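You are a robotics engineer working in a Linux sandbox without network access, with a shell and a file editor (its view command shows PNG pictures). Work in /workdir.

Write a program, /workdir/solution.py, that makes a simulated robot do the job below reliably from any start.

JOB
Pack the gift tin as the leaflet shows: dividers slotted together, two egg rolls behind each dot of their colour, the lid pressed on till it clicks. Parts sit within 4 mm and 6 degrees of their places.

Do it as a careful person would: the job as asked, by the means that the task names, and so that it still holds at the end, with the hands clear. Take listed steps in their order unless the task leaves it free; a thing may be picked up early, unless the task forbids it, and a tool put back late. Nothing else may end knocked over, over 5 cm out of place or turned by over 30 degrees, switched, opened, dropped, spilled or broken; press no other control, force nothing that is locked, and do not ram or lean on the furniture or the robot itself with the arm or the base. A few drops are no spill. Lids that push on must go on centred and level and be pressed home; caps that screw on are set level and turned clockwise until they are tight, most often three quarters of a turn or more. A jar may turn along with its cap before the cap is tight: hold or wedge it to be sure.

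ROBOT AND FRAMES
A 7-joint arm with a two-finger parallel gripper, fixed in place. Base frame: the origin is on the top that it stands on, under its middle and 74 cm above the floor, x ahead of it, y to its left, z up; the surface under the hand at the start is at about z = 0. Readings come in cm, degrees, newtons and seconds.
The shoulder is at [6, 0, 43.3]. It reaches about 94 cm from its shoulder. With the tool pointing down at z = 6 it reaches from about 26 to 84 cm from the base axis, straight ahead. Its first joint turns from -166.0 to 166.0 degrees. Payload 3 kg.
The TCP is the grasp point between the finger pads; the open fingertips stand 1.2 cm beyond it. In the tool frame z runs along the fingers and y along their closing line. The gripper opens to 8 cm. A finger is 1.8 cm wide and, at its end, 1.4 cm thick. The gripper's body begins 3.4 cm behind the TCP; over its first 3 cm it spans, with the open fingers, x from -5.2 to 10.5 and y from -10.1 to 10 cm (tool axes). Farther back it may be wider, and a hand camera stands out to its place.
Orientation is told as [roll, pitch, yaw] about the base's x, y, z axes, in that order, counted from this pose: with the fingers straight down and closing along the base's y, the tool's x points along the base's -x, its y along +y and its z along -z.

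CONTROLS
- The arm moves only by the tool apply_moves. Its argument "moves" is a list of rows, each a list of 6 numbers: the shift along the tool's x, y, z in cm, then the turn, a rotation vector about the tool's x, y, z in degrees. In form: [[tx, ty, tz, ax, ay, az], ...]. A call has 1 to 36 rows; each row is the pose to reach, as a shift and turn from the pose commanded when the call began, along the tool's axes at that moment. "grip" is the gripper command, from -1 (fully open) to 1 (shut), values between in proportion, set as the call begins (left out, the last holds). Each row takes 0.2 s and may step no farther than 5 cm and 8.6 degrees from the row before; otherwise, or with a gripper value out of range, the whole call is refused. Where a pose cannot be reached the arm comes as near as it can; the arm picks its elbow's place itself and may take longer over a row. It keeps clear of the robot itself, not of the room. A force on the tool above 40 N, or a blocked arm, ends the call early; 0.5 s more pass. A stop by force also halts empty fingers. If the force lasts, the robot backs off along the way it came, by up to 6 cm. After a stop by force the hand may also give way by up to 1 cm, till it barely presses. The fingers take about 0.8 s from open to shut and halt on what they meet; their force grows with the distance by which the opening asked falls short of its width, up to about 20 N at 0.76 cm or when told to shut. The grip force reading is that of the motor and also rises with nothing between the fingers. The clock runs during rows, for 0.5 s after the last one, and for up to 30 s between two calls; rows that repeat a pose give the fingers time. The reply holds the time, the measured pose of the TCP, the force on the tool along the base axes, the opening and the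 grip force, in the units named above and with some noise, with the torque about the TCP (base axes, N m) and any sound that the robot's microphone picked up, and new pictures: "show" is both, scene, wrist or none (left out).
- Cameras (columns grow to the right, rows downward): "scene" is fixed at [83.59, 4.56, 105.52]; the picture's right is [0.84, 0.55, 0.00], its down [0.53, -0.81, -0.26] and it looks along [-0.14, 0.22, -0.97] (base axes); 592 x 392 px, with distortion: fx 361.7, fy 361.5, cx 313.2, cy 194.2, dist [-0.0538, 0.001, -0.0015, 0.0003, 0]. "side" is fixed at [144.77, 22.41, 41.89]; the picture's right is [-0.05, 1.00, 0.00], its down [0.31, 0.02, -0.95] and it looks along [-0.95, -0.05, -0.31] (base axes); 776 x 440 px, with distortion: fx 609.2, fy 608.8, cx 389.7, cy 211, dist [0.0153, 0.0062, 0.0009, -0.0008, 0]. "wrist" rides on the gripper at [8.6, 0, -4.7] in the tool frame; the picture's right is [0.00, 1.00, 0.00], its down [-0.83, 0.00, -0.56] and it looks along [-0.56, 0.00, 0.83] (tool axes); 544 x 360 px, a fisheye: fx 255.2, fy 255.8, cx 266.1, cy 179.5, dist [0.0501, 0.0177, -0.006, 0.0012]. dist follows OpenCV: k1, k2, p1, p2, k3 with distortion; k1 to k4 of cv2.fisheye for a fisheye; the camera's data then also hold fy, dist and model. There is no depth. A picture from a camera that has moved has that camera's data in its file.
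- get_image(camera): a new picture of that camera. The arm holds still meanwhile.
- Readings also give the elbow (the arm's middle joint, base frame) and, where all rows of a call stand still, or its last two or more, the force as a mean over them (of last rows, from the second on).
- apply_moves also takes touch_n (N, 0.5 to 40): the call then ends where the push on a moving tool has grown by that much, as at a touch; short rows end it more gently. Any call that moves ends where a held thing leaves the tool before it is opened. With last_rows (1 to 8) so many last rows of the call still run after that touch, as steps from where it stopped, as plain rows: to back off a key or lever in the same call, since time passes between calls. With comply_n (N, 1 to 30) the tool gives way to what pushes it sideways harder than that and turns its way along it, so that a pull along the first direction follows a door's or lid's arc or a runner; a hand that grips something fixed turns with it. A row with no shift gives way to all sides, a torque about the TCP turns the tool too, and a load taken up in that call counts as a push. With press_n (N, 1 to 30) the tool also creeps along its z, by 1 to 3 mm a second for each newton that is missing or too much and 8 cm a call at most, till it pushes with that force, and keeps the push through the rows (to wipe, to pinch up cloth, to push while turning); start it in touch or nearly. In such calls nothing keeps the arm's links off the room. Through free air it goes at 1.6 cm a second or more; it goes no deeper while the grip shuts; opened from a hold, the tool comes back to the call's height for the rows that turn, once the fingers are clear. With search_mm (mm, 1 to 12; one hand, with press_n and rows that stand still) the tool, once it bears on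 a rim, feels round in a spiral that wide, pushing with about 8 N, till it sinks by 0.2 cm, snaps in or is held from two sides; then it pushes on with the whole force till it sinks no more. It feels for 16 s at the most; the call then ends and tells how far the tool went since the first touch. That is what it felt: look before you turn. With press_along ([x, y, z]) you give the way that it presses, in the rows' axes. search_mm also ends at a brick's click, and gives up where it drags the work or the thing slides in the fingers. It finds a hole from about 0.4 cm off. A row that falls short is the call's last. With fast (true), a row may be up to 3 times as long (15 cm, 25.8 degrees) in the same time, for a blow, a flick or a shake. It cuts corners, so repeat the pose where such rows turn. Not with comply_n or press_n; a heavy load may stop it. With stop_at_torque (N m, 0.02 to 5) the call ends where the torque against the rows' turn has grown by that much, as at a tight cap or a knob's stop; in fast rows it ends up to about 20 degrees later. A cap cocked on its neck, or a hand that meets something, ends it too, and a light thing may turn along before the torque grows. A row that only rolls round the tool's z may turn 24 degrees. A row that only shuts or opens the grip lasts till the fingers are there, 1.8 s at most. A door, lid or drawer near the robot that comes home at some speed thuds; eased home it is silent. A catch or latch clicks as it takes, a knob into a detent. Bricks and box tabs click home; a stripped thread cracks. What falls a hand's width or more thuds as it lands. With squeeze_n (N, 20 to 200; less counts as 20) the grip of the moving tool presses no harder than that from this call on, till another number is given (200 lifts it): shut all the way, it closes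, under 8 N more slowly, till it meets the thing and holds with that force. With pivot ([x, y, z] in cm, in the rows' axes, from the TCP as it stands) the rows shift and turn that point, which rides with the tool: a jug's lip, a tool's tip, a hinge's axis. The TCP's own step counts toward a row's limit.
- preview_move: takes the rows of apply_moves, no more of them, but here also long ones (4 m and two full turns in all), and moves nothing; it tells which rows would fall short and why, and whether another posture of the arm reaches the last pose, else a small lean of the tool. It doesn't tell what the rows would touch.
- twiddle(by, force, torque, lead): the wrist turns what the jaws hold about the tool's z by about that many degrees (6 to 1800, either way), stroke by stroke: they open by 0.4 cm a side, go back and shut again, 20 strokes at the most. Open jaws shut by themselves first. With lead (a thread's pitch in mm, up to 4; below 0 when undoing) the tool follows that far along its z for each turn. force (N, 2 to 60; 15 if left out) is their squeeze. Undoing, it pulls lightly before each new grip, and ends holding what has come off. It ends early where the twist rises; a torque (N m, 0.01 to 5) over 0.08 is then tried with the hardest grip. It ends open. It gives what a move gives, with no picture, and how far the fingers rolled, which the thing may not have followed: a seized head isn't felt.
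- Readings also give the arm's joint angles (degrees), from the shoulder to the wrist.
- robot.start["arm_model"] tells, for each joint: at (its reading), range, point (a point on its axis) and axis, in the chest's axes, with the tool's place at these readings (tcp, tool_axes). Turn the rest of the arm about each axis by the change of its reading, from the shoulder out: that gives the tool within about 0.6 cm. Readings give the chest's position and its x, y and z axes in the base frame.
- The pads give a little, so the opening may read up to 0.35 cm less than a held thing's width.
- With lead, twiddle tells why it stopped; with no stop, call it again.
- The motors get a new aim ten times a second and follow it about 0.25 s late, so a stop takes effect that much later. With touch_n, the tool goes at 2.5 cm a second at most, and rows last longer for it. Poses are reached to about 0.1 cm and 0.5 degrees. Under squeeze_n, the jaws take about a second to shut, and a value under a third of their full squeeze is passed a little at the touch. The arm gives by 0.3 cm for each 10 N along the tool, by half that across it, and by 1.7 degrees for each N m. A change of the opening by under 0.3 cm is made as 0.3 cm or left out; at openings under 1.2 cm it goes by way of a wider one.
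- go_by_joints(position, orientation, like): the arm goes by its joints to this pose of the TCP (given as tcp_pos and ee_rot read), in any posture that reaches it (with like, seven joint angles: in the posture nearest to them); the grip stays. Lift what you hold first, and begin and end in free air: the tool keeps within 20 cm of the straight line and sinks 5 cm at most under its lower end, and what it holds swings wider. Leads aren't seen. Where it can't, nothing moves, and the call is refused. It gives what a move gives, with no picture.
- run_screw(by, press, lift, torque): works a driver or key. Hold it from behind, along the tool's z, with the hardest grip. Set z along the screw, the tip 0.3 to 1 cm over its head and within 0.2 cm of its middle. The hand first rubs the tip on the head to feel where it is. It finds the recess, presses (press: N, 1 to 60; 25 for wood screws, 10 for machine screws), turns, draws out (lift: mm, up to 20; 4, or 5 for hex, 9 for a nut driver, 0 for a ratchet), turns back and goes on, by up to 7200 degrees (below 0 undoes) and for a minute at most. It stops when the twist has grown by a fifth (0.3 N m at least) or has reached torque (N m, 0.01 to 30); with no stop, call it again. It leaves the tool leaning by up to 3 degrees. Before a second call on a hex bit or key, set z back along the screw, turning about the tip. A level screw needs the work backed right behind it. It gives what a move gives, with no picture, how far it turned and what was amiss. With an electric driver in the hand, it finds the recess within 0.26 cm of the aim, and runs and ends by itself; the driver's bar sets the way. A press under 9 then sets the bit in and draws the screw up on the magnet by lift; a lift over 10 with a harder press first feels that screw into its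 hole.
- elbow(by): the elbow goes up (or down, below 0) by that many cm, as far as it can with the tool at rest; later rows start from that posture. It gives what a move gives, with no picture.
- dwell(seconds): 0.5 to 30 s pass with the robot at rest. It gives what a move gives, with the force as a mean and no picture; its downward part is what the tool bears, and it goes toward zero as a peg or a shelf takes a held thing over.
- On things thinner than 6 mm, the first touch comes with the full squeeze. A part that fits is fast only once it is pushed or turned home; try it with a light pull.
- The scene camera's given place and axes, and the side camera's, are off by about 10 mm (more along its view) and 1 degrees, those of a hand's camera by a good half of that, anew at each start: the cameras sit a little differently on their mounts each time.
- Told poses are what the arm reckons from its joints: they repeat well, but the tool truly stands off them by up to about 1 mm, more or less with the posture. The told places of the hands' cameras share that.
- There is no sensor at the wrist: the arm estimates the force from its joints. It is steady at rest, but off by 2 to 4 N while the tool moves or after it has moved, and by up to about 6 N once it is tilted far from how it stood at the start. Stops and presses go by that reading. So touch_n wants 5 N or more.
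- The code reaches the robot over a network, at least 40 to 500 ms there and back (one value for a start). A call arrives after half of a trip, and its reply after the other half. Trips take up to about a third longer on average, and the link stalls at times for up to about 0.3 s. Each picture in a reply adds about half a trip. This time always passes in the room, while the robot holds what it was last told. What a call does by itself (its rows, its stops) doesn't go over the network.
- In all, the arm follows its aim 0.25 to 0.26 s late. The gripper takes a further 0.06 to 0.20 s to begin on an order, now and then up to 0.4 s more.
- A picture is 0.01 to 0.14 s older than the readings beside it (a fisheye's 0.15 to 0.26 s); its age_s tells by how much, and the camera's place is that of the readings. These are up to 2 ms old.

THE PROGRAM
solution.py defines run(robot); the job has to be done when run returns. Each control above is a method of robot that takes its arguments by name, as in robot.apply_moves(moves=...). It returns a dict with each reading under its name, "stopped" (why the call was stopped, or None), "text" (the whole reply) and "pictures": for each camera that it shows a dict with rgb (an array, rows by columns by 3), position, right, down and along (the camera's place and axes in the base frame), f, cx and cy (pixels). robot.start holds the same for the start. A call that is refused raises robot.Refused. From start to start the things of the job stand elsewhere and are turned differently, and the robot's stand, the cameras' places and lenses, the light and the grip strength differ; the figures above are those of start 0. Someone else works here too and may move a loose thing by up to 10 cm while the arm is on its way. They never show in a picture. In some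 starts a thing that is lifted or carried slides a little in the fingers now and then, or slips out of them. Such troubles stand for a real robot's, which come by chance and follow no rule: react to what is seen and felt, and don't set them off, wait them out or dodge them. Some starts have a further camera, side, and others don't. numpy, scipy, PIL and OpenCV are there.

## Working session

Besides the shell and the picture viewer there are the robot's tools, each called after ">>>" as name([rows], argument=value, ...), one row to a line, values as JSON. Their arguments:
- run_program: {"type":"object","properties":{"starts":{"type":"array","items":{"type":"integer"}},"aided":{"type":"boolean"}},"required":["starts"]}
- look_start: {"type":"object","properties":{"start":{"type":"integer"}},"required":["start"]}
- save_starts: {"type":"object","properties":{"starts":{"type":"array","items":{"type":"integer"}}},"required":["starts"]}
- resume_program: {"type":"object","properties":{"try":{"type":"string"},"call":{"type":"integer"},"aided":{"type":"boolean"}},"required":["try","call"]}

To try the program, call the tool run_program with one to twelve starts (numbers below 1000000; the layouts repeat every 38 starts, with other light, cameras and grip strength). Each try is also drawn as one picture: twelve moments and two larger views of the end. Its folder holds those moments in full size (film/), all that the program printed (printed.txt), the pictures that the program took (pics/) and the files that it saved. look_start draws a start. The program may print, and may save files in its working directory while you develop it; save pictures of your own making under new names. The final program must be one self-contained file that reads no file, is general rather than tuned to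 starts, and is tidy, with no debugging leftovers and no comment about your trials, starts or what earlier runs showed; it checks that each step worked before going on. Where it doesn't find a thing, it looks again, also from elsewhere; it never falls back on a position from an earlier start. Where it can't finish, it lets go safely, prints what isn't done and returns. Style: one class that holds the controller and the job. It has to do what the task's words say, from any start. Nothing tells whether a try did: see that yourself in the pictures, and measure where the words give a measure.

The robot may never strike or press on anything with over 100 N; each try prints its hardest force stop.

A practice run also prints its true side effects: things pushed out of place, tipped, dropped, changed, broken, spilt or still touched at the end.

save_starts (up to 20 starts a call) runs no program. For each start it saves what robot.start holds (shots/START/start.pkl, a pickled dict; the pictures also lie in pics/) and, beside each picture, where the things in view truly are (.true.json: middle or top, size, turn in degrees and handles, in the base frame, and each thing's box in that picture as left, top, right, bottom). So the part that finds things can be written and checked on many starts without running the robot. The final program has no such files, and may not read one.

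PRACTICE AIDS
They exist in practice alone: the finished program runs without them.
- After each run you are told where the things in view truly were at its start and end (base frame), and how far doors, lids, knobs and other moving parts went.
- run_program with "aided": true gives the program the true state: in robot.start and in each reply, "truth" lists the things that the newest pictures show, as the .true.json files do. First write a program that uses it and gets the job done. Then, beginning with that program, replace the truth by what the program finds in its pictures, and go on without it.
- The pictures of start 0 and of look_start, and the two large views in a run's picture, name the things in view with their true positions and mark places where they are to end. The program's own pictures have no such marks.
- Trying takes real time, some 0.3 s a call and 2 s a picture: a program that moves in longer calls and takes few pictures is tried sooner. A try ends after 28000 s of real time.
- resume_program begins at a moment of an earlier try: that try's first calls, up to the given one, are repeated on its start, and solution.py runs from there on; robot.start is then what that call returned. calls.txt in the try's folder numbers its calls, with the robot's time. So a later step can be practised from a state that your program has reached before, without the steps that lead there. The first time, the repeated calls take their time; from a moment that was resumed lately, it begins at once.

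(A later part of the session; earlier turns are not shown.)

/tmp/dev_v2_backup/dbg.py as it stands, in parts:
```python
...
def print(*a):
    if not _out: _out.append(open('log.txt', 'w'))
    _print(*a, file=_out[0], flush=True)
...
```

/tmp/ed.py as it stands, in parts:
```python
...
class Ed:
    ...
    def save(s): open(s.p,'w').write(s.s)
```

View /workdir/v/ends_043.png

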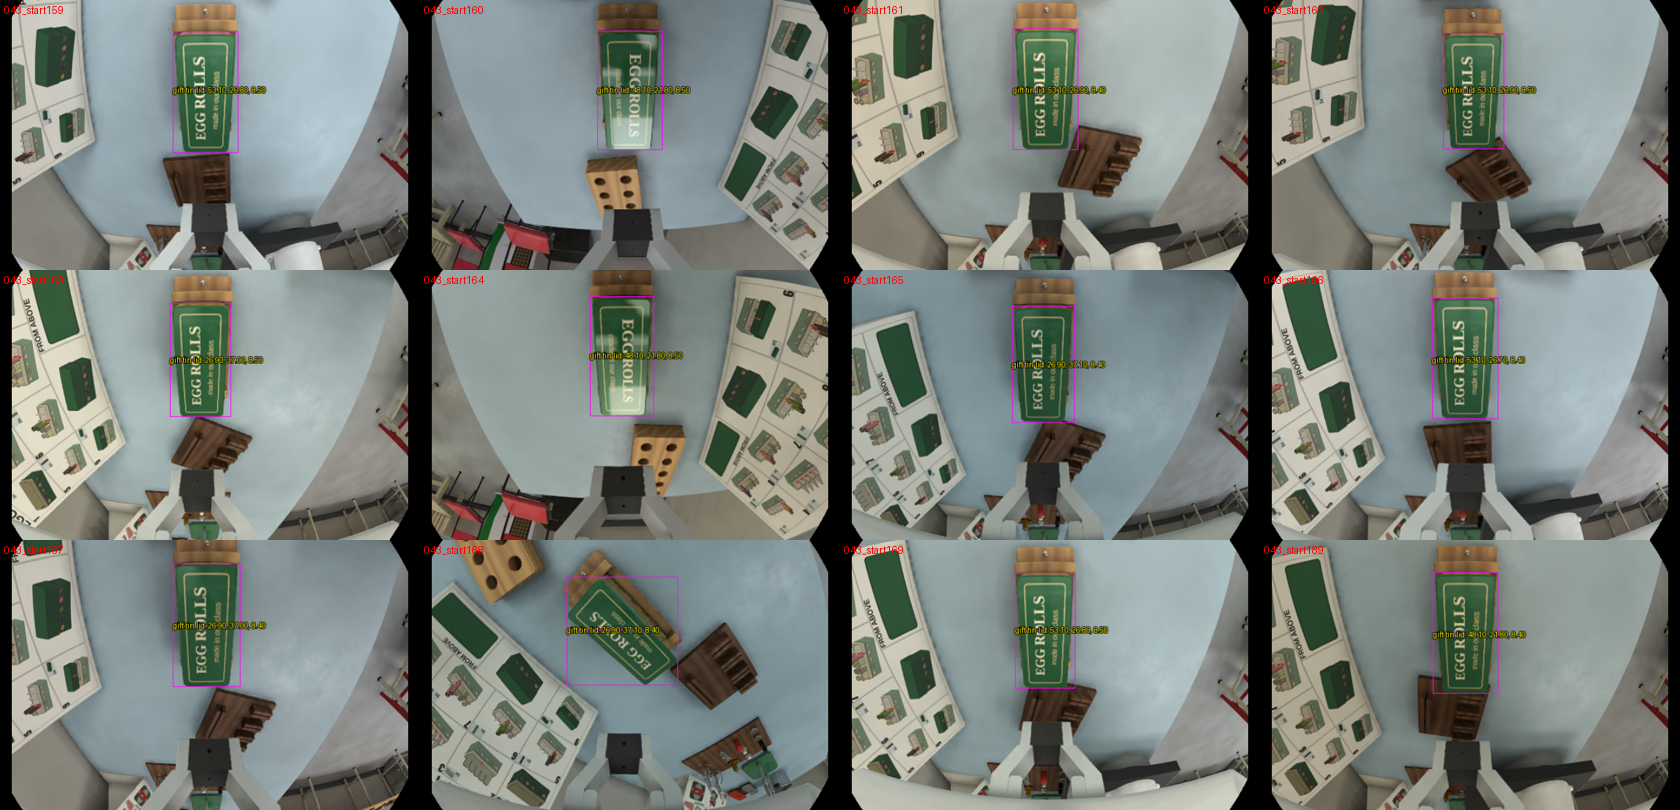

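>>> run_program(starts=[170,171,172,173,174,175,176,177,178,179,180,195])

```text
start 170: the program ran to its end; ended at 721 s after 463 calls; force stops 0; side effects: none; picture: runs/044_start170/film.png
truly, at the start (base frame, cm): long divider middle [41.5, 25.5, 5.1], turned 18.0 degrees; short divider middle [38.1, 15.5, 5.1], turned 108.0 degrees; short divider middle [42.1, 16.8, 5.1], turned 108.0 degrees; short divider middle [46.1, 18.1, 5.1], turned 108.0 degrees; short divider middle [50.1, 19.4, 5.1], turned 108.0 degrees; plain egg roll middle [79.7, 16.6, 5.1], turned -93.0 degrees; plain egg roll middle [74.9, 11.4, 5.1], turned -46.0 degrees; cocoa egg roll middle [88.6, 10.7, 5.1], turned 1.0 degrees; cocoa egg roll middle [70.5, 17.0, 5.1], turned 48.0 degrees; green tea egg roll middle [70.3, 11.6, 5.1], turned 95.0 degrees; green tea egg roll middle [84.3, 16.3, 5.1], turned 142.0 degrees; strawberry egg roll middle [79.5, 11.2, 5.1], turned -171.0 degrees; strawberry egg roll middle [88.9, 16.1, 5.1], turned -124.0 degrees; black sesame egg roll middle [75.1, 16.8, 5.1], turned -77.0 degrees; black sesame egg roll middle [84.0, 10.9, 5.1], turned -30.0 degrees; gift tin lid middle [52.2, 39.7, 2.2], turned -19.0 degrees
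truly, at the end (base frame, cm): long divider middle [63.1, 26.8, 5.4], turned 0.0 degrees; short divider middle [67.0, 26.8, 5.4], turned 90.0 degrees; short divider middle [64.4, 26.8, 5.4], turned 89.0 degrees; short divider middle [61.7, 26.8, 5.4], turned 90.0 degrees; short divider middle [59.1, 26.8, 5.4], turned -90.0 degrees; plain egg roll middle [57.8, 25.5, 5.8], turned -45.0 degrees; plain egg roll middle [57.7, 28.1, 5.8], turned 3.0 degrees; cocoa egg roll middle [60.4, 28.1, 5.8], turned -26.0 degrees; cocoa egg roll middle [60.5, 25.5, 5.8], turned 50.0 degrees; green tea egg roll middle [63.0, 28.1, 5.8], turned 113.0 degrees; green tea egg roll middle [63.0, 25.5, 5.8], turned 117.0 degrees; strawberry egg roll middle [65.7, 28.1, 5.8], turned -168.0 degrees; strawberry egg roll middle [65.7, 25.5, 5.8], turned -150.0 degrees; black sesame egg roll middle [68.4, 25.5, 5.8], turned -74.0 degrees; black sesame egg roll middle [68.3, 28.1, 5.8], turned -28.0 degrees; gift tin lid middle [63.1, 26.8, 8.4], turned 0.0 degrees

start 171: the program ran to its end; ended at 958 s after 544 calls; force stops 0; side effects: none; picture: runs/044_start171/film.png
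truly, at the start (base frame, cm): long divider middle [21.8, 50.5, 5.1], turned -92.0 degrees; short divider middle [13.6, 57.1, 5.1], turned -2.0 degrees; short divider middle [13.4, 52.9, 5.1], turned -2.0 degrees; short divider middle [13.2, 48.7, 5.1], turned -2.0 degrees; short divider middle [13.1, 44.5, 5.1], turned -2.0 degrees; plain egg roll middle [39.0, -3.3, 5.1], turned 157.0 degrees; plain egg roll middle [35.8, 3.0, 5.1], turned -156.0 degrees; cocoa egg roll middle [30.5, -9.7, 5.1], turned -109.0 degrees; cocoa egg roll middle [42.5, 5.2, 5.1], turned -62.0 degrees; green tea egg roll middle [37.5, 7.2, 5.1], turned -15.0 degrees; green tea egg roll middle [37.2, -7.6, 5.1], turned 32.0 degrees; strawberry egg roll middle [34.0, -1.2, 5.1], turned 79.0 degrees; strawberry egg roll middle [35.5, -11.8, 5.1], turned 126.0 degrees; black sesame egg roll middle [40.8, 0.9, 5.1], turned 173.0 degrees; black sesame egg roll middle [32.2, -5.5, 5.1], turned -140.0 degrees; gift tin lid middle [33.9, 52.0, 2.2], turned -64.0 degrees
truly, at the end (base frame, cm): long divider middle [26.8, 26.9, 5.4], turned -90.0 degrees; short divider middle [26.8, 30.9, 5.4], turned -1.0 degrees; short divider middle [26.8, 28.3, 5.4], turned 0.0 degrees; short divider middle [26.8, 25.6, 5.4], turned 0.0 degrees; short divider middle [26.8, 22.9, 5.4], turned -1.0 degrees; plain egg roll middle [28.2, 32.2, 5.8], turned 179.0 degrees; plain egg roll middle [25.7, 32.3, 5.8], turned -90.0 degrees; cocoa egg roll middle [25.6, 29.5, 5.8], turned 16.0 degrees; cocoa egg roll middle [28.1, 29.5, 5.8], turned -10.0 degrees; green tea egg roll middle [25.5, 27.0, 5.8], turned 22.0 degrees; green tea egg roll middle [28.2, 27.0, 5.8], turned 87.0 degrees; strawberry egg roll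 middle [25.5, 24.4, 5.8], turned 148.0 degrees; strawberry egg roll middle [28.1, 24.2, 5.8], turned -166.0 degrees; black sesame egg roll middle [28.1, 21.6, 5.8], turned -151.0 degrees; black sesame egg roll middle [25.5, 21.7, 5.8], turned -88.0 degrees; gift tin lid middle [26.8, 27.0, 8.4], turned -90.0 degrees

start 172: the program ran to its end; ended at 760 s after 493 calls; force stops 0; side effects: none; picture: runs/044_start172/film.png
truly, at the start (base frame, cm): long divider middle [22.9, 60.8, 5.1], turned -56.0 degrees; short divider middle [12.3, 61.2, 5.1], turned 34.0 degrees; short divider middle [14.6, 57.8, 5.1], turned 34.0 degrees; short divider middle [17.0, 54.3, 5.1], turned 34.0 degrees; short divider middle [19.3, 50.8, 5.1], turned 34.0 degrees; plain egg roll middle [40.9, 9.3, 5.1], turned -174.0 degrees; plain egg roll middle [35.0, 13.3, 5.1], turned -127.0 degrees; cocoa egg roll middle [36.5, -0.4, 5.1], turned -80.0 degrees; cocoa egg roll middle [39.9, 18.5, 5.1], turned -33.0 degrees; green tea egg roll middle [34.5, 17.9, 5.1], turned 14.0 degrees; green tea egg roll middle [41.4, 4.7, 5.1], turned 61.0 degrees; strawberry egg roll middle [35.5, 8.7, 5.1], turned 108.0 degrees; strawberry egg roll middle [41.8, 0.2, 5.1], turned 155.0 degrees; black sesame egg roll middle [40.4, 13.9, 5.1], turned -158.0 degrees; black sesame egg roll middle [36.0, 4.2, 5.1], turned -111.0 degrees; gift tin lid middle [37.8, 52.2, 2.2], turned -64.0 degrees
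truly, at the end (base frame, cm): long divider middle [26.8, 37.0, 5.4], turned -90.0 degrees; short divider middle [26.8, 41.0, 5.4], turned 0.0 degrees; short divider middle [26.8, 38.4, 5.4], turned 0.0 degrees; short divider middle [26.8, 35.7, 5.4], turned 0.0 degrees; short divider middle [26.8, 33.0, 5.4], turned 0.0 degrees; plain egg roll middle [28.2, 42.2, 5.8], turned -150.0 degrees; plain egg roll middle [25.5, 42.3, 5.8], turned -89.0 degrees; cocoa egg roll middle [25.5, 39.7, 5.8], turned -11.0 degrees; cocoa egg roll middle [28.2, 39.6, 5.8], turned 6.0 degrees; green tea egg roll middle [25.6, 36.9, 5.8], turned 38.0 degrees; green tea egg roll middle [28.1, 37.1, 5.8], turned 100.0 degrees; strawberry egg roll middle [25.4, 34.3, 5.8], turned 147.0 degrees; strawberry egg roll middle [28.1, 34.3, 5.8], turned -151.0 degrees; black sesame egg roll middle [28.1, 31.7, 5.8], turned -134.0 degrees; black sesame egg roll middle [25.5, 31.7, 5.8], turned -88.0 degrees; gift tin lid middle [26.8, 37.0, 8.4], turned -90.0 degrees

start 173: the program ran to its end; ended at 894 s after 498 calls; force stops 0; side effects: none; picture: runs/044_start173/film.png
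truly, at the start (base frame, cm): long divider middle [27.1, 16.3, 5.1], turned 9.0 degrees; short divider middle [22.1, 6.9, 5.1], turned 99.0 degrees; short divider middle [26.3, 7.6, 5.1], turned 99.0 degrees; short divider middle [30.4, 8.2, 5.1], turned 99.0 degrees; short divider middle [34.6, 8.9, 5.1], turned 99.0 degrees; plain egg roll middle [76.8, 14.9, 5.1], turned -71.0 degrees; plain egg roll middle [74.1, 8.4, 5.1], turned -24.0 degrees; cocoa egg roll middle [87.2, 12.8, 5.1], turned 23.0 degrees; cocoa egg roll middle [68.0, 12.0, 5.1], turned 70.0 degrees; green tea egg roll middle [69.8, 6.9, 5.1], turned 117.0 degrees; green tea egg roll middle [81.1, 16.4, 5.1], turned 164.0 degrees; strawberry egg roll middle [78.5, 9.8, 5.1], turned -149.0 degrees; strawberry egg roll middle [85.5, 17.9, 5.1], turned -102.0 degrees; black sesame egg roll middle [72.4, 13.5, 5.1], turned -55.0 degrees; black sesame egg roll middle [82.8, 11.3, 5.1], turned -8.0 degrees; gift tin lid middle [24.2, 28.2, 2.2], turned 14.0 degrees
truly, at the end (base frame, cm): long divider middle [48.1, 21.9, 5.4], turned 0.0 degrees; short divider middle [52.1, 21.9, 5.4], turned -90.0 degrees; short divider middle [49.4, 21.9, 5.4], turned -90.0 degrees; short divider middle [46.9, 21.9, 5.4], turned 90.0 degrees; short divider middle [44.1, 21.9, 5.4], turned 90.0 degrees; plain egg roll middle [42.7, 20.4, 5.8], turned -105.0 degrees; plain egg roll middle [42.8, 23.1, 5.8], turned 46.0 degrees; cocoa egg roll middle [45.4, 23.1, 5.8], turned -71.0 degrees; cocoa egg roll middle [45.4, 20.5, 5.8], turned 111.0 degrees; green tea egg roll middle [48.1, 23.1, 5.8], turned 159.0 degrees; green tea egg roll middle [48.2, 20.5, 5.8], turned 116.0 degrees; strawberry egg roll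 middle [50.8, 23.2, 5.8], turned -152.0 degrees; strawberry egg roll middle [50.7, 20.6, 5.8], turned 164.0 degrees; black sesame egg roll middle [53.3, 20.5, 5.8], turned -74.0 degrees; black sesame egg roll middle [53.3, 23.1, 5.8], turned 78.0 degrees; gift tin lid middle [48.1, 21.9, 8.4], turned 0.0 degrees

start 174: the program ran to its end; ended at 803 s after 477 calls; force stops 0; side effects: none; picture: runs/044_start174/film.png
truly, at the start (base frame, cm): long divider middle [14.3, 59.0, 5.1], turned -84.0 degrees; short divider middle [5.1, 64.3, 5.1], turned 6.0 degrees; short divider middle [5.6, 60.1, 5.1], turned 6.0 degrees; short divider middle [6.1, 55.9, 5.1], turned 6.0 degrees; short divider middle [6.5, 51.8, 5.1], turned 6.0 degrees; plain egg roll middle [32.4, 24.1, 5.1], turned 173.0 degrees; plain egg roll middle [27.6, 29.3, 5.1], turned -140.0 degrees; cocoa egg roll middle [26.0, 15.6, 5.1], turned -93.0 degrees; cocoa egg roll middle [33.5, 33.2, 5.1], turned -46.0 degrees; green tea egg roll middle [28.1, 33.9, 5.1], turned 1.0 degrees; green tea egg roll middle [31.9, 19.5, 5.1], turned 48.0 degrees; strawberry egg roll middle [27.1, 24.7, 5.1], turned 95.0 degrees; strawberry egg roll middle [31.4, 15.0, 5.1], turned 142.0 degrees; black sesame egg roll middle [33.0, 28.7, 5.1], turned -171.0 degrees; black sesame egg roll middle [26.5, 20.2, 5.1], turned -124.0 degrees; gift tin lid middle [30.4, 62.2, 2.2], turned -122.0 degrees
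truly, at the end (base frame, cm): long divider middle [16.9, 37.1, 5.4], turned -90.0 degrees; short divider middle [16.9, 41.0, 5.4], turned 0.0 degrees; short divider middle [16.9, 38.3, 5.4], turned 0.0 degrees; short divider middle [16.9, 35.7, 5.4], turned 0.0 degrees; short divider middle [16.9, 33.1, 5.4], turned 0.0 degrees; plain egg roll middle [18.2, 42.3, 5.8], turned -165.0 degrees; plain egg roll middle [15.6, 42.3, 5.8], turned -119.0 degrees; cocoa egg roll middle [15.6, 39.7, 5.8], turned -87.0 degrees; cocoa egg roll middle [18.2, 39.6, 5.8], turned -24.0 degrees; green tea egg roll middle [15.6, 37.0, 5.8], turned 8.0 degrees; green tea egg roll middle [18.2, 37.1, 5.8], turned 70.0 degrees; strawberry egg roll middle [15.6, 34.5, 5.8], turned 117.0 degrees; strawberry egg roll middle [18.2, 34.4, 5.8], turned -166.0 degrees; black sesame egg roll middle [18.2, 31.7, 5.8], turned -134.0 degrees; black sesame egg roll middle [15.7, 31.8, 5.8], turned -89.0 degrees; gift tin lid middle [16.9, 37.0, 8.4], turned -90.0 degrees

start 175: the program ran to its end; ended at 964 s after 481 calls; force stops 0; side effects: none; picture: runs/044_start175/film.png
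truly, at the start (base frame, cm): long divider middle [29.4, 18.0, 5.1], turned -35.0 degrees; short divider middle [19.4, 14.6, 5.1], turned 55.0 degrees; short divider middle [22.8, 12.2, 5.1], turned 55.0 degrees; short divider middle [26.3, 9.8, 5.1], turned 55.0 degrees; short divider middle [29.7, 7.4, 5.1], turned 55.0 degrees; plain egg roll middle [73.2, 30.1, 5.1], turned -76.0 degrees; plain egg roll middle [70.0, 23.8, 5.1], turned -29.0 degrees; cocoa egg roll middle [83.4, 27.0, 5.1], turned 18.0 degrees; cocoa egg roll middle [64.3, 28.0, 5.1], turned 65.0 degrees; green tea egg roll middle [65.5, 22.7, 5.1], turned 112.0 degrees; green tea egg roll middle [77.7, 31.2, 5.1], turned 159.0 degrees; strawberry egg roll middle [74.5, 24.9, 5.1], turned -154.0 degrees; strawberry egg roll middle [82.1, 32.3, 5.1], turned -107.0 degrees; black sesame egg roll middle [68.7, 29.0, 5.1], turned -60.0 degrees; black sesame egg roll middle [78.9, 25.9, 5.1], turned -13.0 degrees; gift tin lid middle [26.4, 33.6, 2.2], turned 3.0 degrees
truly, at the end (base frame, cm): long divider middle [48.1, 21.9, 5.4], turned 0.0 degrees; short divider middle [52.1, 21.9, 5.4], turned 91.0 degrees; short divider middle [49.4, 21.9, 5.4], turned 90.0 degrees; short divider middle [46.8, 21.9, 5.4], turned 90.0 degrees; short divider middle [44.1, 21.9, 5.4], turned 90.0 degrees; plain egg roll middle [42.8, 20.4, 5.8], turned -135.0 degrees; plain egg roll middle [42.9, 23.1, 5.8], turned 30.0 degrees; cocoa egg roll middle [45.5, 23.2, 5.8], turned -71.0 degrees; cocoa egg roll middle [45.4, 20.5, 5.8], turned 36.0 degrees; green tea egg roll middle [48.1, 23.1, 5.8], turned 98.0 degrees; green tea egg roll middle [48.0, 20.6, 5.8], turned 86.0 degrees; strawberry egg roll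 middle [50.8, 23.2, 5.8], turned 177.0 degrees; strawberry egg roll middle [50.7, 20.5, 5.8], turned 150.0 degrees; black sesame egg roll middle [53.4, 20.5, 5.8], turned -75.0 degrees; black sesame egg roll middle [53.4, 23.1, 5.8], turned -57.0 degrees; gift tin lid middle [48.1, 21.9, 8.4], turned 0.0 degrees

start 176: the program ran to its end; ended at 789 s after 498 calls; force stops 0; side effects: none; picture: runs/044_start176/film.png
truly, at the start (base frame, cm): long divider middle [24.2, 19.9, 5.1], turned 6.0 degrees; short divider middle [18.8, 10.8, 5.1], turned 96.0 degrees; short divider middle [23.0, 11.3, 5.1], turned 96.0 degrees; short divider middle [27.2, 11.7, 5.1], turned 96.0 degrees; short divider middle [31.4, 12.2, 5.1], turned 96.0 degrees; plain egg roll middle [72.5, 22.7, 5.1], turned -76.0 degrees; plain egg roll middle [69.3, 16.4, 5.1], turned -29.0 degrees; cocoa egg roll middle [82.7, 19.7, 5.1], turned 18.0 degrees; cocoa egg roll middle [63.6, 20.6, 5.1], turned 65.0 degrees; green tea egg roll middle [64.9, 15.3, 5.1], turned 112.0 degrees; green tea egg roll middle [77.0, 23.8, 5.1], turned 159.0 degrees; strawberry egg roll middle [73.8, 17.5, 5.1], turned -154.0 degrees; strawberry egg roll middle [81.5, 24.9, 5.1], turned -107.0 degrees; black sesame egg roll middle [68.1, 21.7, 5.1], turned -60.0 degrees; black sesame egg roll middle [78.3, 18.6, 5.1], turned -13.0 degrees; gift tin lid middle [26.4, 32.3, 2.2], turned -18.0 degrees
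truly, at the end (base frame, cm): long divider middle [48.1, 21.8, 5.4], turned 0.0 degrees; short divider middle [52.1, 21.8, 5.4], turned 90.0 degrees; short divider middle [49.5, 21.8, 5.4], turned 90.0 degrees; short divider middle [46.8, 21.8, 5.4], turned 91.0 degrees; short divider middle [44.2, 21.8, 5.4], turned 90.0 degrees; plain egg roll middle [42.7, 20.4, 5.8], turned -121.0 degrees; plain egg roll middle [42.7, 23.0, 5.8], turned 32.0 degrees; cocoa egg roll middle [45.4, 23.2, 5.8], turned -41.0 degrees; cocoa egg roll middle [45.4, 20.5, 5.8], turned 96.0 degrees; green tea egg roll middle [48.1, 23.1, 5.8], turned 143.0 degrees; green tea egg roll middle [48.1, 20.5, 5.8], turned -124.0 degrees; strawberry egg roll middle [50.8, 23.2, 5.8], turned -106.0 degrees; strawberry egg roll middle [50.7, 20.6, 5.8], turned -150.0 degrees; black sesame egg roll middle [53.4, 20.6, 5.8], turned -89.0 degrees; black sesame egg roll middle [53.4, 23.2, 5.8], turned 45.0 degrees; gift tin lid middle [48.1, 21.8, 8.5], turned 0.0 degrees

start 177: the program ran to its end; ended at 791 s after 504 calls; force stops 0; side effects: none; picture: runs/044_start177/film.png
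truly, at the start (base frame, cm): long divider middle [24.7, 25.7, 5.1], turned 5.0 degrees; short divider middle [19.2, 16.6, 5.1], turned 95.0 degrees; short divider middle [23.4, 17.0, 5.1], turned 95.0 degrees; short divider middle [27.6, 17.4, 5.1], turned 95.0 degrees; short divider middle [31.8, 17.8, 5.1], turned 95.0 degrees; plain egg roll middle [76.8, 19.5, 5.1], turned -100.0 degrees; plain egg roll middle [71.4, 15.0, 5.1], turned -53.0 degrees; cocoa egg roll middle [85.0, 12.6, 5.1], turned -6.0 degrees; cocoa egg roll middle [67.7, 21.1, 5.1], turned 41.0 degrees; green tea egg roll middle [66.8, 15.7, 5.1], turned 88.0 degrees; green tea egg roll middle [81.3, 18.7, 5.1], turned 135.0 degrees; strawberry egg roll middle [75.9, 14.2, 5.1], turned -178.0 degrees; strawberry egg roll middle [85.9, 18.0, 5.1], turned -131.0 degrees; black sesame egg roll middle [72.3, 20.3, 5.1], turned -84.0 degrees; black sesame egg roll middle [80.4, 13.4, 5.1], turned -37.0 degrees; gift tin lid middle [25.0, 43.2, 2.2], turned 5.0 degrees
truly, at the end (base frame, cm): long divider middle [48.1, 21.8, 5.4], turned 0.0 degrees; short divider middle [52.1, 21.8, 5.4], turned 90.0 degrees; short divider middle [49.4, 21.8, 5.4], turned 90.0 degrees; short divider middle [46.8, 21.8, 5.4], turned 90.0 degrees; short divider middle [44.1, 21.8, 5.4], turned 90.0 degrees; plain egg roll middle [42.7, 23.1, 5.8], turned -45.0 degrees; plain egg roll middle [42.7, 20.4, 5.8], turned -90.0 degrees; cocoa egg roll middle [45.4, 20.5, 5.8], turned -72.0 degrees; cocoa egg roll middle [45.4, 23.1, 5.8], turned 20.0 degrees; green tea egg roll middle [48.1, 20.5, 5.8], turned 68.0 degrees; green tea egg roll middle [48.0, 23.0, 5.8], turned 102.0 degrees; strawberry egg roll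 middle [50.6, 20.4, 5.8], turned 162.0 degrees; strawberry egg roll middle [50.7, 23.0, 5.8], turned 134.0 degrees; black sesame egg roll middle [53.3, 23.0, 5.8], turned -104.0 degrees; black sesame egg roll middle [53.4, 20.4, 5.8], turned -26.0 degrees; gift tin lid middle [48.1, 21.8, 8.4], turned 0.0 degrees

start 178: the program ran to its end; ended at 808 s after 482 calls; force stops 0; side effects: none; picture: runs/044_start178/film.png
truly, at the start (base frame, cm): long divider middle [26.5, 30.8, 5.1], turned 21.0 degrees; short divider middle [23.5, 20.6, 5.1], turned 111.0 degrees; short divider middle [27.5, 22.1, 5.1], turned 111.0 degrees; short divider middle [31.4, 23.6, 5.1], turned 111.0 degrees; short divider middle [35.3, 25.1, 5.1], turned 111.0 degrees; plain egg roll middle [76.0, 18.8, 5.1], turned -87.0 degrees; plain egg roll middle [71.6, 13.2, 5.1], turned -40.0 degrees; cocoa egg roll middle [85.4, 13.8, 5.1], turned 7.0 degrees; cocoa egg roll middle [66.8, 18.4, 5.1], turned 54.0 degrees; green tea egg roll middle [67.0, 13.0, 5.1], turned 101.0 degrees; green tea egg roll middle [80.6, 19.0, 5.1], turned 148.0 degrees; strawberry egg roll middle [76.2, 13.4, 5.1], turned -165.0 degrees; strawberry egg roll middle [85.2, 19.2, 5.1], turned -118.0 degrees; black sesame egg roll middle [71.4, 18.6, 5.1], turned -71.0 degrees; black sesame egg roll middle [80.8, 13.6, 5.1], turned -24.0 degrees; gift tin lid middle [28.3, 40.6, 2.2], turned -2.0 degrees
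truly, at the end (base frame, cm): long divider middle [53.1, 26.8, 5.4], turned 0.0 degrees; short divider middle [57.0, 26.8, 5.4], turned 90.0 degrees; short divider middle [54.4, 26.8, 5.4], turned 90.0 degrees; short divider middle [51.7, 26.8, 5.4], turned 90.0 degrees; short divider middle [49.1, 26.8, 5.4], turned 90.0 degrees; plain egg roll middle [47.8, 25.5, 5.8], turned -120.0 degrees; plain egg roll middle [47.8, 28.1, 5.8], turned -44.0 degrees; cocoa egg roll middle [50.5, 28.1, 5.8], turned -26.0 degrees; cocoa egg roll middle [50.4, 25.6, 5.8], turned 51.0 degrees; green tea egg roll middle [53.0, 28.1, 5.8], turned 114.0 degrees; green tea egg roll middle [53.1, 25.5, 5.8], turned 115.0 degrees; strawberry egg roll middle [55.8, 28.1, 5.8], turned 177.0 degrees; strawberry egg roll middle [55.8, 25.4, 5.8], turned -165.0 degrees; black sesame egg roll middle [58.3, 25.4, 5.8], turned -44.0 degrees; black sesame egg roll middle [58.4, 28.1, 5.8], turned -30.0 degrees; gift tin lid middle [53.1, 26.8, 8.4], turned 0.0 degrees

start 179: the program ran to its end; ended at 832 s after 520 calls; force stops 0; side effects: none; picture: runs/044_start179/film.png
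truly, at the start (base frame, cm): long divider middle [44.3, 11.3, 5.1], turned -132.0 degrees; short divider middle [42.1, 21.7, 5.1], turned -42.0 degrees; short divider middle [39.3, 18.5, 5.1], turned -42.0 degrees; short divider middle [36.5, 15.4, 5.1], turned -42.0 degrees; short divider middle [33.7, 12.2, 5.1], turned -42.0 degrees; plain egg roll middle [19.6, -34.1, 5.1], turned 168.0 degrees; plain egg roll middle [15.2, -28.5, 5.1], turned -145.0 degrees; cocoa egg roll middle [12.4, -42.0, 5.1], turned -98.0 degrees; cocoa egg roll middle [21.5, -25.1, 5.1], turned -51.0 degrees; green tea egg roll middle [16.2, -24.0, 5.1], turned -4.0 degrees; green tea egg roll middle [18.7, -38.6, 5.1], turned 43.0 degrees; strawberry egg roll middle [14.3, -33.0, 5.1], turned 90.0 degrees; strawberry egg roll middle [17.7, -43.1, 5.1], turned 137.0 degrees; black sesame egg roll middle [20.5, -29.6, 5.1], turned -176.0 degrees; black sesame egg roll middle [13.4, -37.5, 5.1], turned -129.0 degrees; gift tin lid middle [51.0, 4.0, 2.2], turned -112.0 degrees
truly, at the end (base frame, cm): long divider middle [30.9, -6.9, 5.4], turned -135.0 degrees; short divider middle [33.7, -4.1, 5.4], turned -45.0 degrees; short divider middle [31.9, -6.0, 5.4], turned -45.0 degrees; short divider middle [30.0, -7.8, 5.4], turned -45.0 degrees; short divider middle [28.1, -9.7, 5.4], turned -45.0 degrees; plain egg roll middle [35.4, -4.1, 5.8], turned -165.0 degrees; plain egg roll middle [33.8, -2.3, 5.8], turned -89.0 degrees; cocoa egg roll middle [31.9, -4.2, 5.8], turned -11.0 degrees; cocoa egg roll middle [33.7, -6.0, 5.8], turned -40.0 degrees; green tea egg roll middle [30.0, -6.0, 5.8], turned 83.0 degrees; green tea egg roll middle [31.8, -7.9, 5.8], turned 40.0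 degrees; strawberry egg roll middle [28.2, -7.9, 5.8], turned 133.0 degrees; strawberry egg roll middle [29.9, -9.7, 5.8], turned 179.0 degrees; black sesame egg roll middle [28.1, -11.7, 5.8], turned -165.0 degrees; black sesame egg roll middle [26.2, -9.8, 5.8], turned -87.0 degrees; gift tin lid middle [30.9, -7.0, 8.4], turned -135.0 degrees

start 180: the program ran to its end; ended at 328 s after 190 calls; force stops 0; side effects: none; picture: runs/044_start180/film.png
truly, at the start (base frame, cm): long divider middle [21.8, 28.8, 5.1], turned 12.0 degrees; short divider middle [17.4, 19.2, 5.1], turned 102.0 degrees; short divider middle [21.5, 20.0, 5.1], turned 102.0 degrees; short divider middle [25.6, 20.9, 5.1], turned 102.0 degrees; short divider middle [29.7, 21.7, 5.1], turned 102.0 degrees; plain egg roll middle [73.5, 33.8, 5.1], turned -110.0 degrees; plain egg roll middle [67.3, 30.4, 5.1], turned -63.0 degrees; cocoa egg roll middle [80.2, 25.6, 5.1], turned -16.0 degrees; cocoa egg roll middle [64.8, 37.0, 5.1], turned 31.0 degrees; green tea egg roll middle [63.0, 32.0, 5.1], turned 78.0 degrees; green tea egg roll middle [77.8, 32.2, 5.1], turned 125.0 degrees; strawberry egg roll middle [71.6, 28.8, 5.1], turned 172.0 degrees; strawberry egg roll middle [82.1, 30.6, 5.1], turned -141.0 degrees; black sesame egg roll middle [69.2, 35.4, 5.1], turned -94.0 degrees; black sesame egg roll middle [75.9, 27.2, 5.1], turned -47.0 degrees; gift tin lid middle [19.9, 43.6, 2.2], turned -15.0 degrees
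truly, at the end (base frame, cm): long divider middle [43.0, 26.8, 5.4], turned -1.0 degrees; short divider middle [47.0, 26.8, 5.4], turned 89.0 degrees; short divider middle [44.3, 26.8, 5.4], turned 90.0 degrees; short divider middle [41.7, 26.8, 5.4], turned 89.0 degrees; short divider middle [39.0, 26.9, 5.4], turned 89.0 degrees; plain egg roll middle [73.5, 33.8, 5.1], turned -110.0 degrees; plain egg roll middle [67.3, 30.4, 5.1], turned -63.0 degrees; cocoa egg roll middle [80.2, 25.6, 5.1], turned -16.0 degrees; cocoa egg roll middle [64.8, 37.0, 5.1], turned 31.0 degrees; green tea egg roll middle [63.0, 32.0, 5.1], turned 78.0 degrees; green tea egg roll middle [77.8, 32.2, 5.1], turned 125.0 degrees; strawberry egg roll middle [71.6, 28.8, 5.1], turned 172.0 degrees; strawberry egg roll middle [82.1, 30.6, 5.1], turned -141.0 degrees; black sesame egg roll middle [69.2, 35.4, 5.1], turned -94.0 degrees; black sesame egg roll middle [75.9, 27.2, 5.1], turned -47.0 degrees; gift tin lid middle [19.9, 43.6, 2.2], turned -15.0 degrees
Not done, as the rolls' flavours could not be told. Still to be packed: roll, roll, roll, roll, roll, roll, roll, roll, roll, roll, lid.

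start 195: the program ran to its end; ended at 895 s after 493 calls; force stops 0; side effects: none; picture: runs/044_start195/film.png
truly, at the start (base frame, cm): long divider middle [24.7, 18.9, 5.1], turned 25.0 degrees; short divider middle [22.7, 8.5, 5.1], turned 115.0 degrees; short divider middle [26.4, 10.3, 5.1], turned 115.0 degrees; short divider middle [30.2, 12.1, 5.1], turned 115.0 degrees; short divider middle [34.0, 13.9, 5.1], turned 115.0 degrees; plain egg roll middle [73.9, 21.2, 5.1], turned -103.0 degrees; plain egg roll middle [68.2, 17.0, 5.1], turned -56.0 degrees; cocoa egg roll middle [81.7, 13.8, 5.1], turned -9.0 degrees; cocoa egg roll middle [65.0, 23.3, 5.1], turned 38.0 degrees; green tea egg roll middle [63.7, 18.0, 5.1], turned 85.0 degrees; green tea egg roll middle [78.4, 20.1, 5.1], turned 132.0 degrees; strawberry egg roll middle [72.7, 15.9, 5.1], turned 179.0 degrees; strawberry egg roll middle [82.9, 19.1, 5.1], turned -134.0 degrees; black sesame egg roll middle [69.4, 22.2, 5.1], turned -87.0 degrees; black sesame egg roll middle [77.2, 14.9, 5.1], turned -40.0 degrees; gift tin lid middle [22.4, 39.9, 2.2], turned 6.0 degrees
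truly, at the end (base frame, cm): long divider middle [48.1, 21.9, 5.4], turned 0.0 degrees; short divider middle [52.1, 21.9, 5.4], turned -90.0 degrees; short divider middle [49.4, 21.9, 5.4], turned -90.0 degrees; short divider middle [46.7, 21.9, 5.4], turned 90.0 degrees; short divider middle [44.1, 21.8, 5.4], turned -90.0 degrees; plain egg roll middle [42.7, 23.1, 5.8], turned -30.0 degrees; plain egg roll middle [42.7, 20.5, 5.8], turned -74.0 degrees; cocoa egg roll middle [45.4, 20.5, 5.8], turned -26.0 degrees; cocoa egg roll middle [45.4, 23.0, 5.8], turned 21.0 degrees; green tea egg roll middle [48.0, 20.4, 5.8], turned 113.0 degrees; green tea egg roll middle [48.1, 23.1, 5.8], turned 101.0 degrees; strawberry egg roll middle [50.7, 20.5, 5.8], turned 147.0 degrees; strawberry egg roll middle [50.7, 23.1, 5.8], turned -180.0 degrees; black sesame egg roll middle [53.3, 23.1, 5.8], turned -104.0 degrees; black sesame egg roll middle [53.3, 20.4, 5.8], turned -73.0 degrees; gift tin lid middle [48.0, 21.9, 8.4], turned 0.0 degrees
```

```bash
cd /workdir; grep -n "def read_rolls\|def read_flavours\|flavours could" dev/p*.py; sed -n 945,987p solution.py; grep -n "FLAVOURS\|def tones" -A6 dev/p1_vision.py | head -70; ls runs/044_start180/pics | tail -14; tail -25 runs/044_start180/calls.txt; cat dev/r3.py
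```

```text
dev/p3_job.py:447:    def read_rolls(self):
dev/p3_job.py:459:        raise RuntimeError("the rolls' flavours could not be told")
                matches = [match_edges(view, tin_model(), T, 1.5, view["hidden"]) for view, T in zip(views, poses(x))]
                matches += [match_edges(view, pad_model(), T, reach) for view, T in zip(views, tools)]
        self.places["tin"] = tin @ flat(*x[6:9])
        self.known.add("tin")
        return views

    def read_dots(self, views):
        """Finds the tin's front and the flavour of each dot on it."""
        readings = []
        for view, turn in itertools.product(views, (0, 180)):
            T = self.places["tin"] @ flat(0, 0, turn)
            if unit(carry(inv(T), view["camera"][:3, 3]) - DOTS[2])[1] < -0.25:
                patch = [(u, 0, v) for u in (-0.3, 0, 0.3) for v in (-0.3, 0, 0.3)]
                colours = np.median(sample(view, carry(T, DOTS[:, None] + patch)), 1)
                if np.isfinite(colours).all():
                    readings.append((*name_flavours(colours), T))
        if not readings or min(r[1] for r in readings) > 0.3:
            raise RuntimeError("the dots on the tin could not be read")
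        self.dots, _, self.places["tin"] = min(readings, key=lambda r: r[1])

    def ring_colours(self, view, rolls):
        """The colours of these rolls' top rings; NaN for those that are mostly hidden."""
        ring = 0.72 * CIRCLE + (0, 0, HEIGHT["roll"])
        points, eye = np.array([carry(self.where(roll), ring) for roll in rolls]), view["camera"][:3, 3]
        colours = sample(view, points)
        hidden = np.isfinite(cast(view["hidden"], eye, unit(points - eye).reshape(-1, 3))[1]).reshape(len(rolls), -1)
        clear = ~hidden & np.isfinite(colours[..., 0])
        return np.array([np.percentile(colour[seen], 65, axis=0) if seen.mean() > 0.9 else UNKNOWN
                         for colour, seen in zip(colours, clear)])

    def read_rolls(self):
        """Tells the flavour of each roll in the block, from as many sides as that takes."""
        rolls, seen = self.parts_on("block"), []
        for turn in (0, 60, -60, 120, 180):
            yaws = heading(self.hand()) + turn + np.arange(-20, 21, 20) if seen else range(0, 360, 30)
            seen.append(self.ring_colours(self.inspect("block", yaws), rolls))
            if np.isfinite(seen).any(0).all():
                flavours, misfit = name_flavours(np.nanmedian(seen, 0))
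                if misfit < 0.3 + 0.02 * len(seen):
                    for roll, flavour, colour in zip(rolls, flavours, np.nanmedian(seen, 0)):
                        roll.update(flavour=flavour, colour=colour)
                    return
        raise RuntimeError("the rolls' flavours could not be told")
72:FLAVOURS = {"plain": (160, 120, 58), "cocoa": (62, 38, 30), "green tea": (88, 112, 42),
73-            "strawberry": (158, 96, 110), "black sesame": (74, 72, 74)}
74-
75-FLOOR, NECK_FOOT, RIM, PITCH = 1.5, 6.27, 7.7, 2.64
76-HEIGHT = {"long": 7.7, "short": 7.7, "roll": 8.5, "lid": 4.35}
77-HALF = {"long": (6.5, 0.1), "short": (2.44, 0.1), "roll": (1.0, 1.0), "lid": (6.94, 2.87)}
78-RACK_SLOTS = [flat(0, 8.5, 0, 1.2)] + [flat(x, 0, 90, 1.2) for x in (-6.3, -2.1, 2.1, 6.3)]
--
132:        colour = np.array(FLAVOURS.get(flavour, (95, 80, 60)))
133-        return [disc((0, 0, 0), 0.93, (0, 0, h), tuple(colour), tuple(0.85 * colour)),
134-                disc((0, 0, h), 0.48, (0, 0, 0.01), tuple(0.3 * colour))]
135-    if kind == "lid":
136-        solids = [box(x, y, (0, h), GREEN, corner=0.34)]
137-        for s in (-1, 1):
138-            solids += [box(5.9, (s * 2.06, s * 2.18), (h, h + 0.01), GOLD),
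--
161:            for radius, depth, colour in ((0.9, 0.01, SHINE), (0.78, 0.02, FLAVOURS[flavour]))]
162-
163-
164-def rack_model():
165-    solids = [box(7.96, (-3.46, 10.4), (0, 1.2), WALNUT, WALNUT_SIDE)]
166-    for k, slot in enumerate(RACK_SLOTS):
167-        solids += placed(slot, [box(2.3 if k else 5.2, 1.0, (0, 2.2), WALNUT, WALNUT_SIDE)])
--
249:def tones(rgb):
250-    """Brightness, warmth and greenness, in a form in which a change of light is a mere offset."""
251-    return (np.log(np.asarray(rgb) + 12.0) @ (OPPONENT * (0.7, 1.0, 1.5))).astype(np.float32)
252-
253-
254-def name_flavours(colours):
255-    """The flavours that fit these colours best, each used equally often, and the worst misfit."""
256:    names = list(FLAVOURS) * (len(colours) // len(FLAVOURS))
257:    seen, known = tones(colours), tones([FLAVOURS[name] for name in names])
258-    misfit = norm((seen - seen.mean(0))[:, None] - (known - known.mean(0)), axis=2)
259-    rows, columns = linear_sum_assignment(misfit ** 2)
260-    return [names[k] for k in columns], misfit[rows, columns].max()
261-
262-
263-def search(view, solids, middle, span, yaws, cell=0.5, z=3.0, stress=ALL_TONES):
197_wrist.json
197_wrist.png
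209_wrist.json
209_wrist.png
215_wrist.json
215_wrist.png
217_wrist.json
217_wrist.png
219_wrist.json
219_wrist.png
222_wrist.json
222_wrist.png
224_wrist.json
224_wrist.png
166 284.3 s apply_moves
167 286.0 s apply_moves
168 287.7 s apply_moves
169 289.6 s apply_moves
170 291.4 s apply_moves
171 292.6 s apply_moves
172 294.2 s apply_moves
173 295.3 s apply_moves
174 297.2 s go_by_joints
175 297.4 s preview_move
176 298.2 s apply_moves
177 299.9 s apply_moves
178 304.3 s apply_moves
179 305.7 s apply_moves
180 308.0 s go_by_joints
181 308.8 s apply_moves
182 313.5 s go_by_joints
183 314.4 s apply_moves
184 318.7 s go_by_joints
185 319.6 s apply_moves
186 322.2 s go_by_joints
187 323.2 s apply_moves
188 324.9 s go_by_joints
189 325.8 s apply_moves
190 327.9 s apply_moves
from util import *
class R: pass
def restore(run,n):
    L=[r for r in pickle.load(open('/workdir/runs/'+run+'/log.pkl','rb')) if r['n']<=n][-1]
    T=[r for r in pickle.load(open('/workdir/runs/'+run+'/trace.pkl','rb')) if r['n']<=n][-1]
    r=R(); r.start=T; j=GiftTinJob(r); j.places=L['places']; j.parts=L['parts']; j.lens=L['lens']; j.dots=L['dots']; j.opening=0; return j
if __name__=='__main__':
  for run,n,kind in (('008_start30',94,'short'),('008_start24',96,'short'),('008_start1',129,'short'),('008_start27',30,'long')):
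    j=restore(run,n); P=min([p for p in j.parts if p['kind']==kind],key=lambda p:norm((j.where(p)-j.hand())[:2,3]))
    at=inv(j.hand())@raised(j.where(P),9.8); P.update(on='hand',at=at)
    print(run,j.joints().round(),six(j.places['tin']))
    k=len(j.parts_on('tin'))-1
    for S,q in j.ways_in(kind,inv(at),flat((k-1.5)*PITCH,0,90,FLOOR) if kind=='short' else flat(0,0,0,FLOOR)):
        st=j.route(q); print('  goal',q.round(), 'route',None if st is None else [s.round().tolist() for s in st[:-1]])
        if st is not None:
            path=between(j.joints(),st[0]); e,w,T=links(path); print(np.c_[path,T[:,:3,3],np.degrees(np.arccos(-T[:,2,2]))][::max(1,len(path)//6)].round())
```

```bash
cd /workdir; python - <<'E'
from PIL import Image
import glob
fs=sorted(glob.glob('runs/044_start180/pics/*_wrist.png'))[-6:]
print(fs)
W=Image.new('RGB',(3*544,720))
for k,f in enumerate(fs): W.paste(Image.open(f).convert('RGB'),(k%3*544,k//3*360))
W.save('v/f180.png')
E
cat runs/044_start180/pics/224_wrist.json; cat dev/util.py | head -40; grep -n "def inspect" -A28 dev/p3_job.py; grep -n "def look_at" -A22 dev/p*.py;  grep -n "def look(" -A22 dev/p*.py; grep -n "def sample" -A14 dev/p1_vision.py
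```

```text
['runs/044_start180/pics/209_wrist.png', 'runs/044_start180/pics/215_wrist.png', 'runs/044_start180/pics/217_wrist.png', 'runs/044_start180/pics/219_wrist.png', 'runs/044_start180/pics/222_wrist.png', 'runs/044_start180/pics/224_wrist.png']
{"position": [58.24, 26.12, 26.41], "right": [-0.3472, 0.9378, 0.0057], "down": [0.7751, 0.2836, 0.5646], "along": [0.5278, 0.2006, -0.8253], "f": 255.2, "cx": 266.1, "cy": 179.5, "fy": 255.8, "dist": [0.0501, 0.0177, -0.006, 0.0012], "model": "fisheye", "age_s": 0.215}import sys,pickle,time
sys.path[:0]=['/workdir','/workdir/dev']
import glob as _g
for _f in sorted(_g.glob('/workdir/dev/p[0-9]_*.py')): exec(compile(open(_f).read(),_f,'exec'))
from mont import mont
from tru import truth,start
np.set_printoptions(precision=2,suppress=True,linewidth=200)
def mkview(p,h=None):
    v=dict(p); v['rgb']=np.asarray(p['rgb'],np.float32); v['told']=frame(p['right'],p['down'],p['along'],p['position'])
    v['camera']=v['told'] if h is None else v['told']@pose(h[:3],h[3:]); return v
def logs(run,cam='wrist'):
    return [r for r in pickle.load(open('/workdir/runs/'+run+'/log.pkl','rb')) if cam in r['pictures']]
H0=np.array([0.01,-0.64,-0.63,0.38,0.35,0.01])
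def draw(view,solids,T,s=3,pad=15,others=(),reach=1.5):
    match=match_edges(view,solids,T,reach,others)
    im=cv2.resize(np.clip(view['rgb']*1.2,0,255).astype(np.uint8),None,fx=s,fy=s,interpolation=cv2.INTER_CUBIC)
    uv=project(view,carry(T,match[0])); m=misses(view,match,T)
    for (u,v),w,e in zip(uv,match[3],m):
        c=(0,0,255) if w<0.3 else (0,255,0) if abs(e)<0.5 else (255,255,0) if abs(e)<1 else (255,0,0)
        cv2.circle(im,(int((u+.5)*s*16-8),int((v+.5)*s*16-8)),16,c,-1,cv2.LINE_AA,4)
    if not len(uv): return im
    a=np.maximum(uv.min(0)-pad,0).astype(int)*s;b=(uv.max(0)+pad).astype(int)*s
    return im[a[1]:b[1],a[0]:b[0]]
ARR=['green tea','plain','strawberry','black sesame','cocoa','cocoa','black sesame','plain','green tea','strawberry']
LAY={**pickle.load(open('/workdir/dev/lay0.pkl','rb')),**pickle.load(open('/workdir/dev/lay1.pkl','rb'))}
345:    def inspect(self, name, yaws=range(0, 360, 30)):
346-        """Finds a thing from near by, from several sides if need be; gives the picture."""
347-        for _ in range(4):
348-            self.survey()
349-            point = carry(self.places[name], (0, 3.5 * (name == "rack"), 4))
350-            for distance in (27, 34):
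351-                view = self.look_at(point, yaws, distance, (-10, 0, 12, 25))
352-                if view and self.track(name, view, anew=True):
353-                    self.known.add(name)
354-                    return view
355-                yaws = heading(self.hand()) + np.array([-90, -60, 60, 90])
356-            if name not in self.known:
357-                self.ruled_out.append((name, self.places[name]))
358-            if name not in self.known or name == "lid":
359-                del self.places[name]
360-                self.known.discard(name)
361-                yaws = range(0, 360, 30)
362-        raise RuntimeError(f"the {name} was not found")
363-
364-    def still_there(self, name, view):
365-        """Whether a thing is where the arm was sent to it; if not, its new place is found."""
366-        old = self.places[name]
367-        if self.track(name, view):
368-            change = six(inv(old) @ self.places[name])
369-            return norm(change[:2]) < 1.0 and abs(change[5]) < 5
370-        if name == "lid":
371-            self.read_lid()
372-        else:
373-            self.inspect(name)
dev/p3_job.py:267:    def look_at(self, point, yaws, distance, tilts=(0, 12, 25), aside=0.0):
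dev/p3_job.py-268-        """A picture of a point from the handiest of these directions; None if there is none."""
dev/p3_job.py-269-        back = -carry(MOUNT, (aside, 0, distance))
dev/p3_job.py-270-        tools = [downward(point, yaw, tilt) @ pose(back) for yaw in yaws for tilt in tilts]
dev/p3_job.py-271-        room = hand_gaps(tools, np.vstack([HAND_BALLS, finger_balls(self.opening)]), self.obstacles())
dev/p3_job.py-272-        ways = [way for T, gap in zip(tools, room) if gap > 3 for way in self.stances(T, T)]
dev/p3_job.py-273-        for _, q in sorted(ways, key=lambda way: way[0])[:4]:
dev/p3_job.py-274-            if self.travel(q):
dev/p3_job.py-275-                return self.look()
dev/p3_job.py-276-        return None
dev/p3_job.py-277-
dev/p3_job.py-278-    def spot(self, view, lid_stress):
dev/p3_job.py-279-        """Notes the rough places of the things that are still missing and that this picture shows."""
dev/p3_job.py-280-        eye = view["camera"][:3, 3]
dev/p3_job.py-281-        span = max(0.13 * eye[2], 8)
dev/p3_job.py-282-        ticks = np.arange(-40, 111, 2 * span), np.arange(-110, 111, 2 * span)
dev/p3_job.py-283-        spots = [p for p in itertools.product(*ticks) if norm(p) < 100 + span and norm(p - eye[:2]) < 1.3 * eye[2]]
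dev/p3_job.py-284-        for name, least, z, turn in (("block", 0.68, 4, 180), ("rack", 0.76, 3, 360), ("tin", 0.55, 4, 180),
dev/p3_job.py-285-                                     ("leaflet", 0.56, 8, 360), ("lid", 0.55, 4, 180)):
dev/p3_job.py-286-            if name in self.places or {"leaflet": "tin", "lid": "leaflet"}.get(name, name) not in [*self.places, name]:
dev/p3_job.py-287-                continue
dev/p3_job.py-288-            if name == "leaflet":
dev/p3_job.py-289-                sides = [self.places["tin"] @ flat(0, 0, a) @ flat(x, 21, 0) for a in (0, 180) for x in (-11, 11)]
dev/p3_job.py:261:    def look(self):
dev/p3_job.py-262-        """A picture from the hand camera, taken at rest."""
dev/p3_job.py-263-        view = self.view(self.rest(show="wrist")["pictures"]["wrist"])
dev/p3_job.py-264-        self.tie = view["told"] @ inv(MOUNT) @ inv(self.told_hand())
dev/p3_job.py-265-        return dict(view, camera=view["told"] @ self.lens, hidden=placed(self.hand(), self.model("hand")))
dev/p3_job.py-266-
dev/p3_job.py-267-    def look_at(self, point, yaws, distance, tilts=(0, 12, 25), aside=0.0):
dev/p3_job.py-268-        """A picture of a point from the handiest of these directions; None if there is none."""
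dev/p3_job.py-269-        back = -carry(MOUNT, (aside, 0, distance))
dev/p3_job.py-270-        tools = [downward(point, yaw, tilt) @ pose(back) for yaw in yaws for tilt in tilts]
dev/p3_job.py-271-        room = hand_gaps(tools, np.vstack([HAND_BALLS, finger_balls(self.opening)]), self.obstacles())
dev/p3_job.py-272-        ways = [way for T, gap in zip(tools, room) if gap > 3 for way in self.stances(T, T)]
dev/p3_job.py-273-        for _, q in sorted(ways, key=lambda way: way[0])[:4]:
dev/p3_job.py-274-            if self.travel(q):
dev/p3_job.py-275-                return self.look()
dev/p3_job.py-276-        return None
dev/p3_job.py-277-
dev/p3_job.py-278-    def spot(self, view, lid_stress):
dev/p3_job.py-279-        """Notes the rough places of the things that are still missing and that this picture shows."""
dev/p3_job.py-280-        eye = view["camera"][:3, 3]
dev/p3_job.py-281-        span = max(0.13 * eye[2], 8)
dev/p3_job.py-282-        ticks = np.arange(-40, 111, 2 * span), np.arange(-110, 111, 2 * span)
dev/p3_job.py-283-        spots = [p for p in itertools.product(*ticks) if norm(p) < 100 + span and norm(p - eye[:2]) < 1.3 * eye[2]]
243:def sample(view, points):
244-    """Colours seen at an array of rows of points; NaN outside the picture."""
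245-    return cv2.remap(view["rgb"], project(view, points).astype(np.float32), None, cv2.INTER_LINEAR,
246-                     borderMode=cv2.BORDER_CONSTANT, borderValue=UNKNOWN)
247-
248-
249-def tones(rgb):
250-    """Brightness, warmth and greenness, in a form in which a change of light is a mere offset."""
251-    return (np.log(np.asarray(rgb) + 12.0) @ (OPPONENT * (0.7, 1.0, 1.5))).astype(np.float32)
252-
253-
254-def name_flavours(colours):
255-    """The flavours that fit these colours best, each used equally often, and the worst misfit."""
256-    names = list(FLAVOURS) * (len(colours) // len(FLAVOURS))
257-    seen, known = tones(colours), tones([FLAVOURS[name] for name in names])
```

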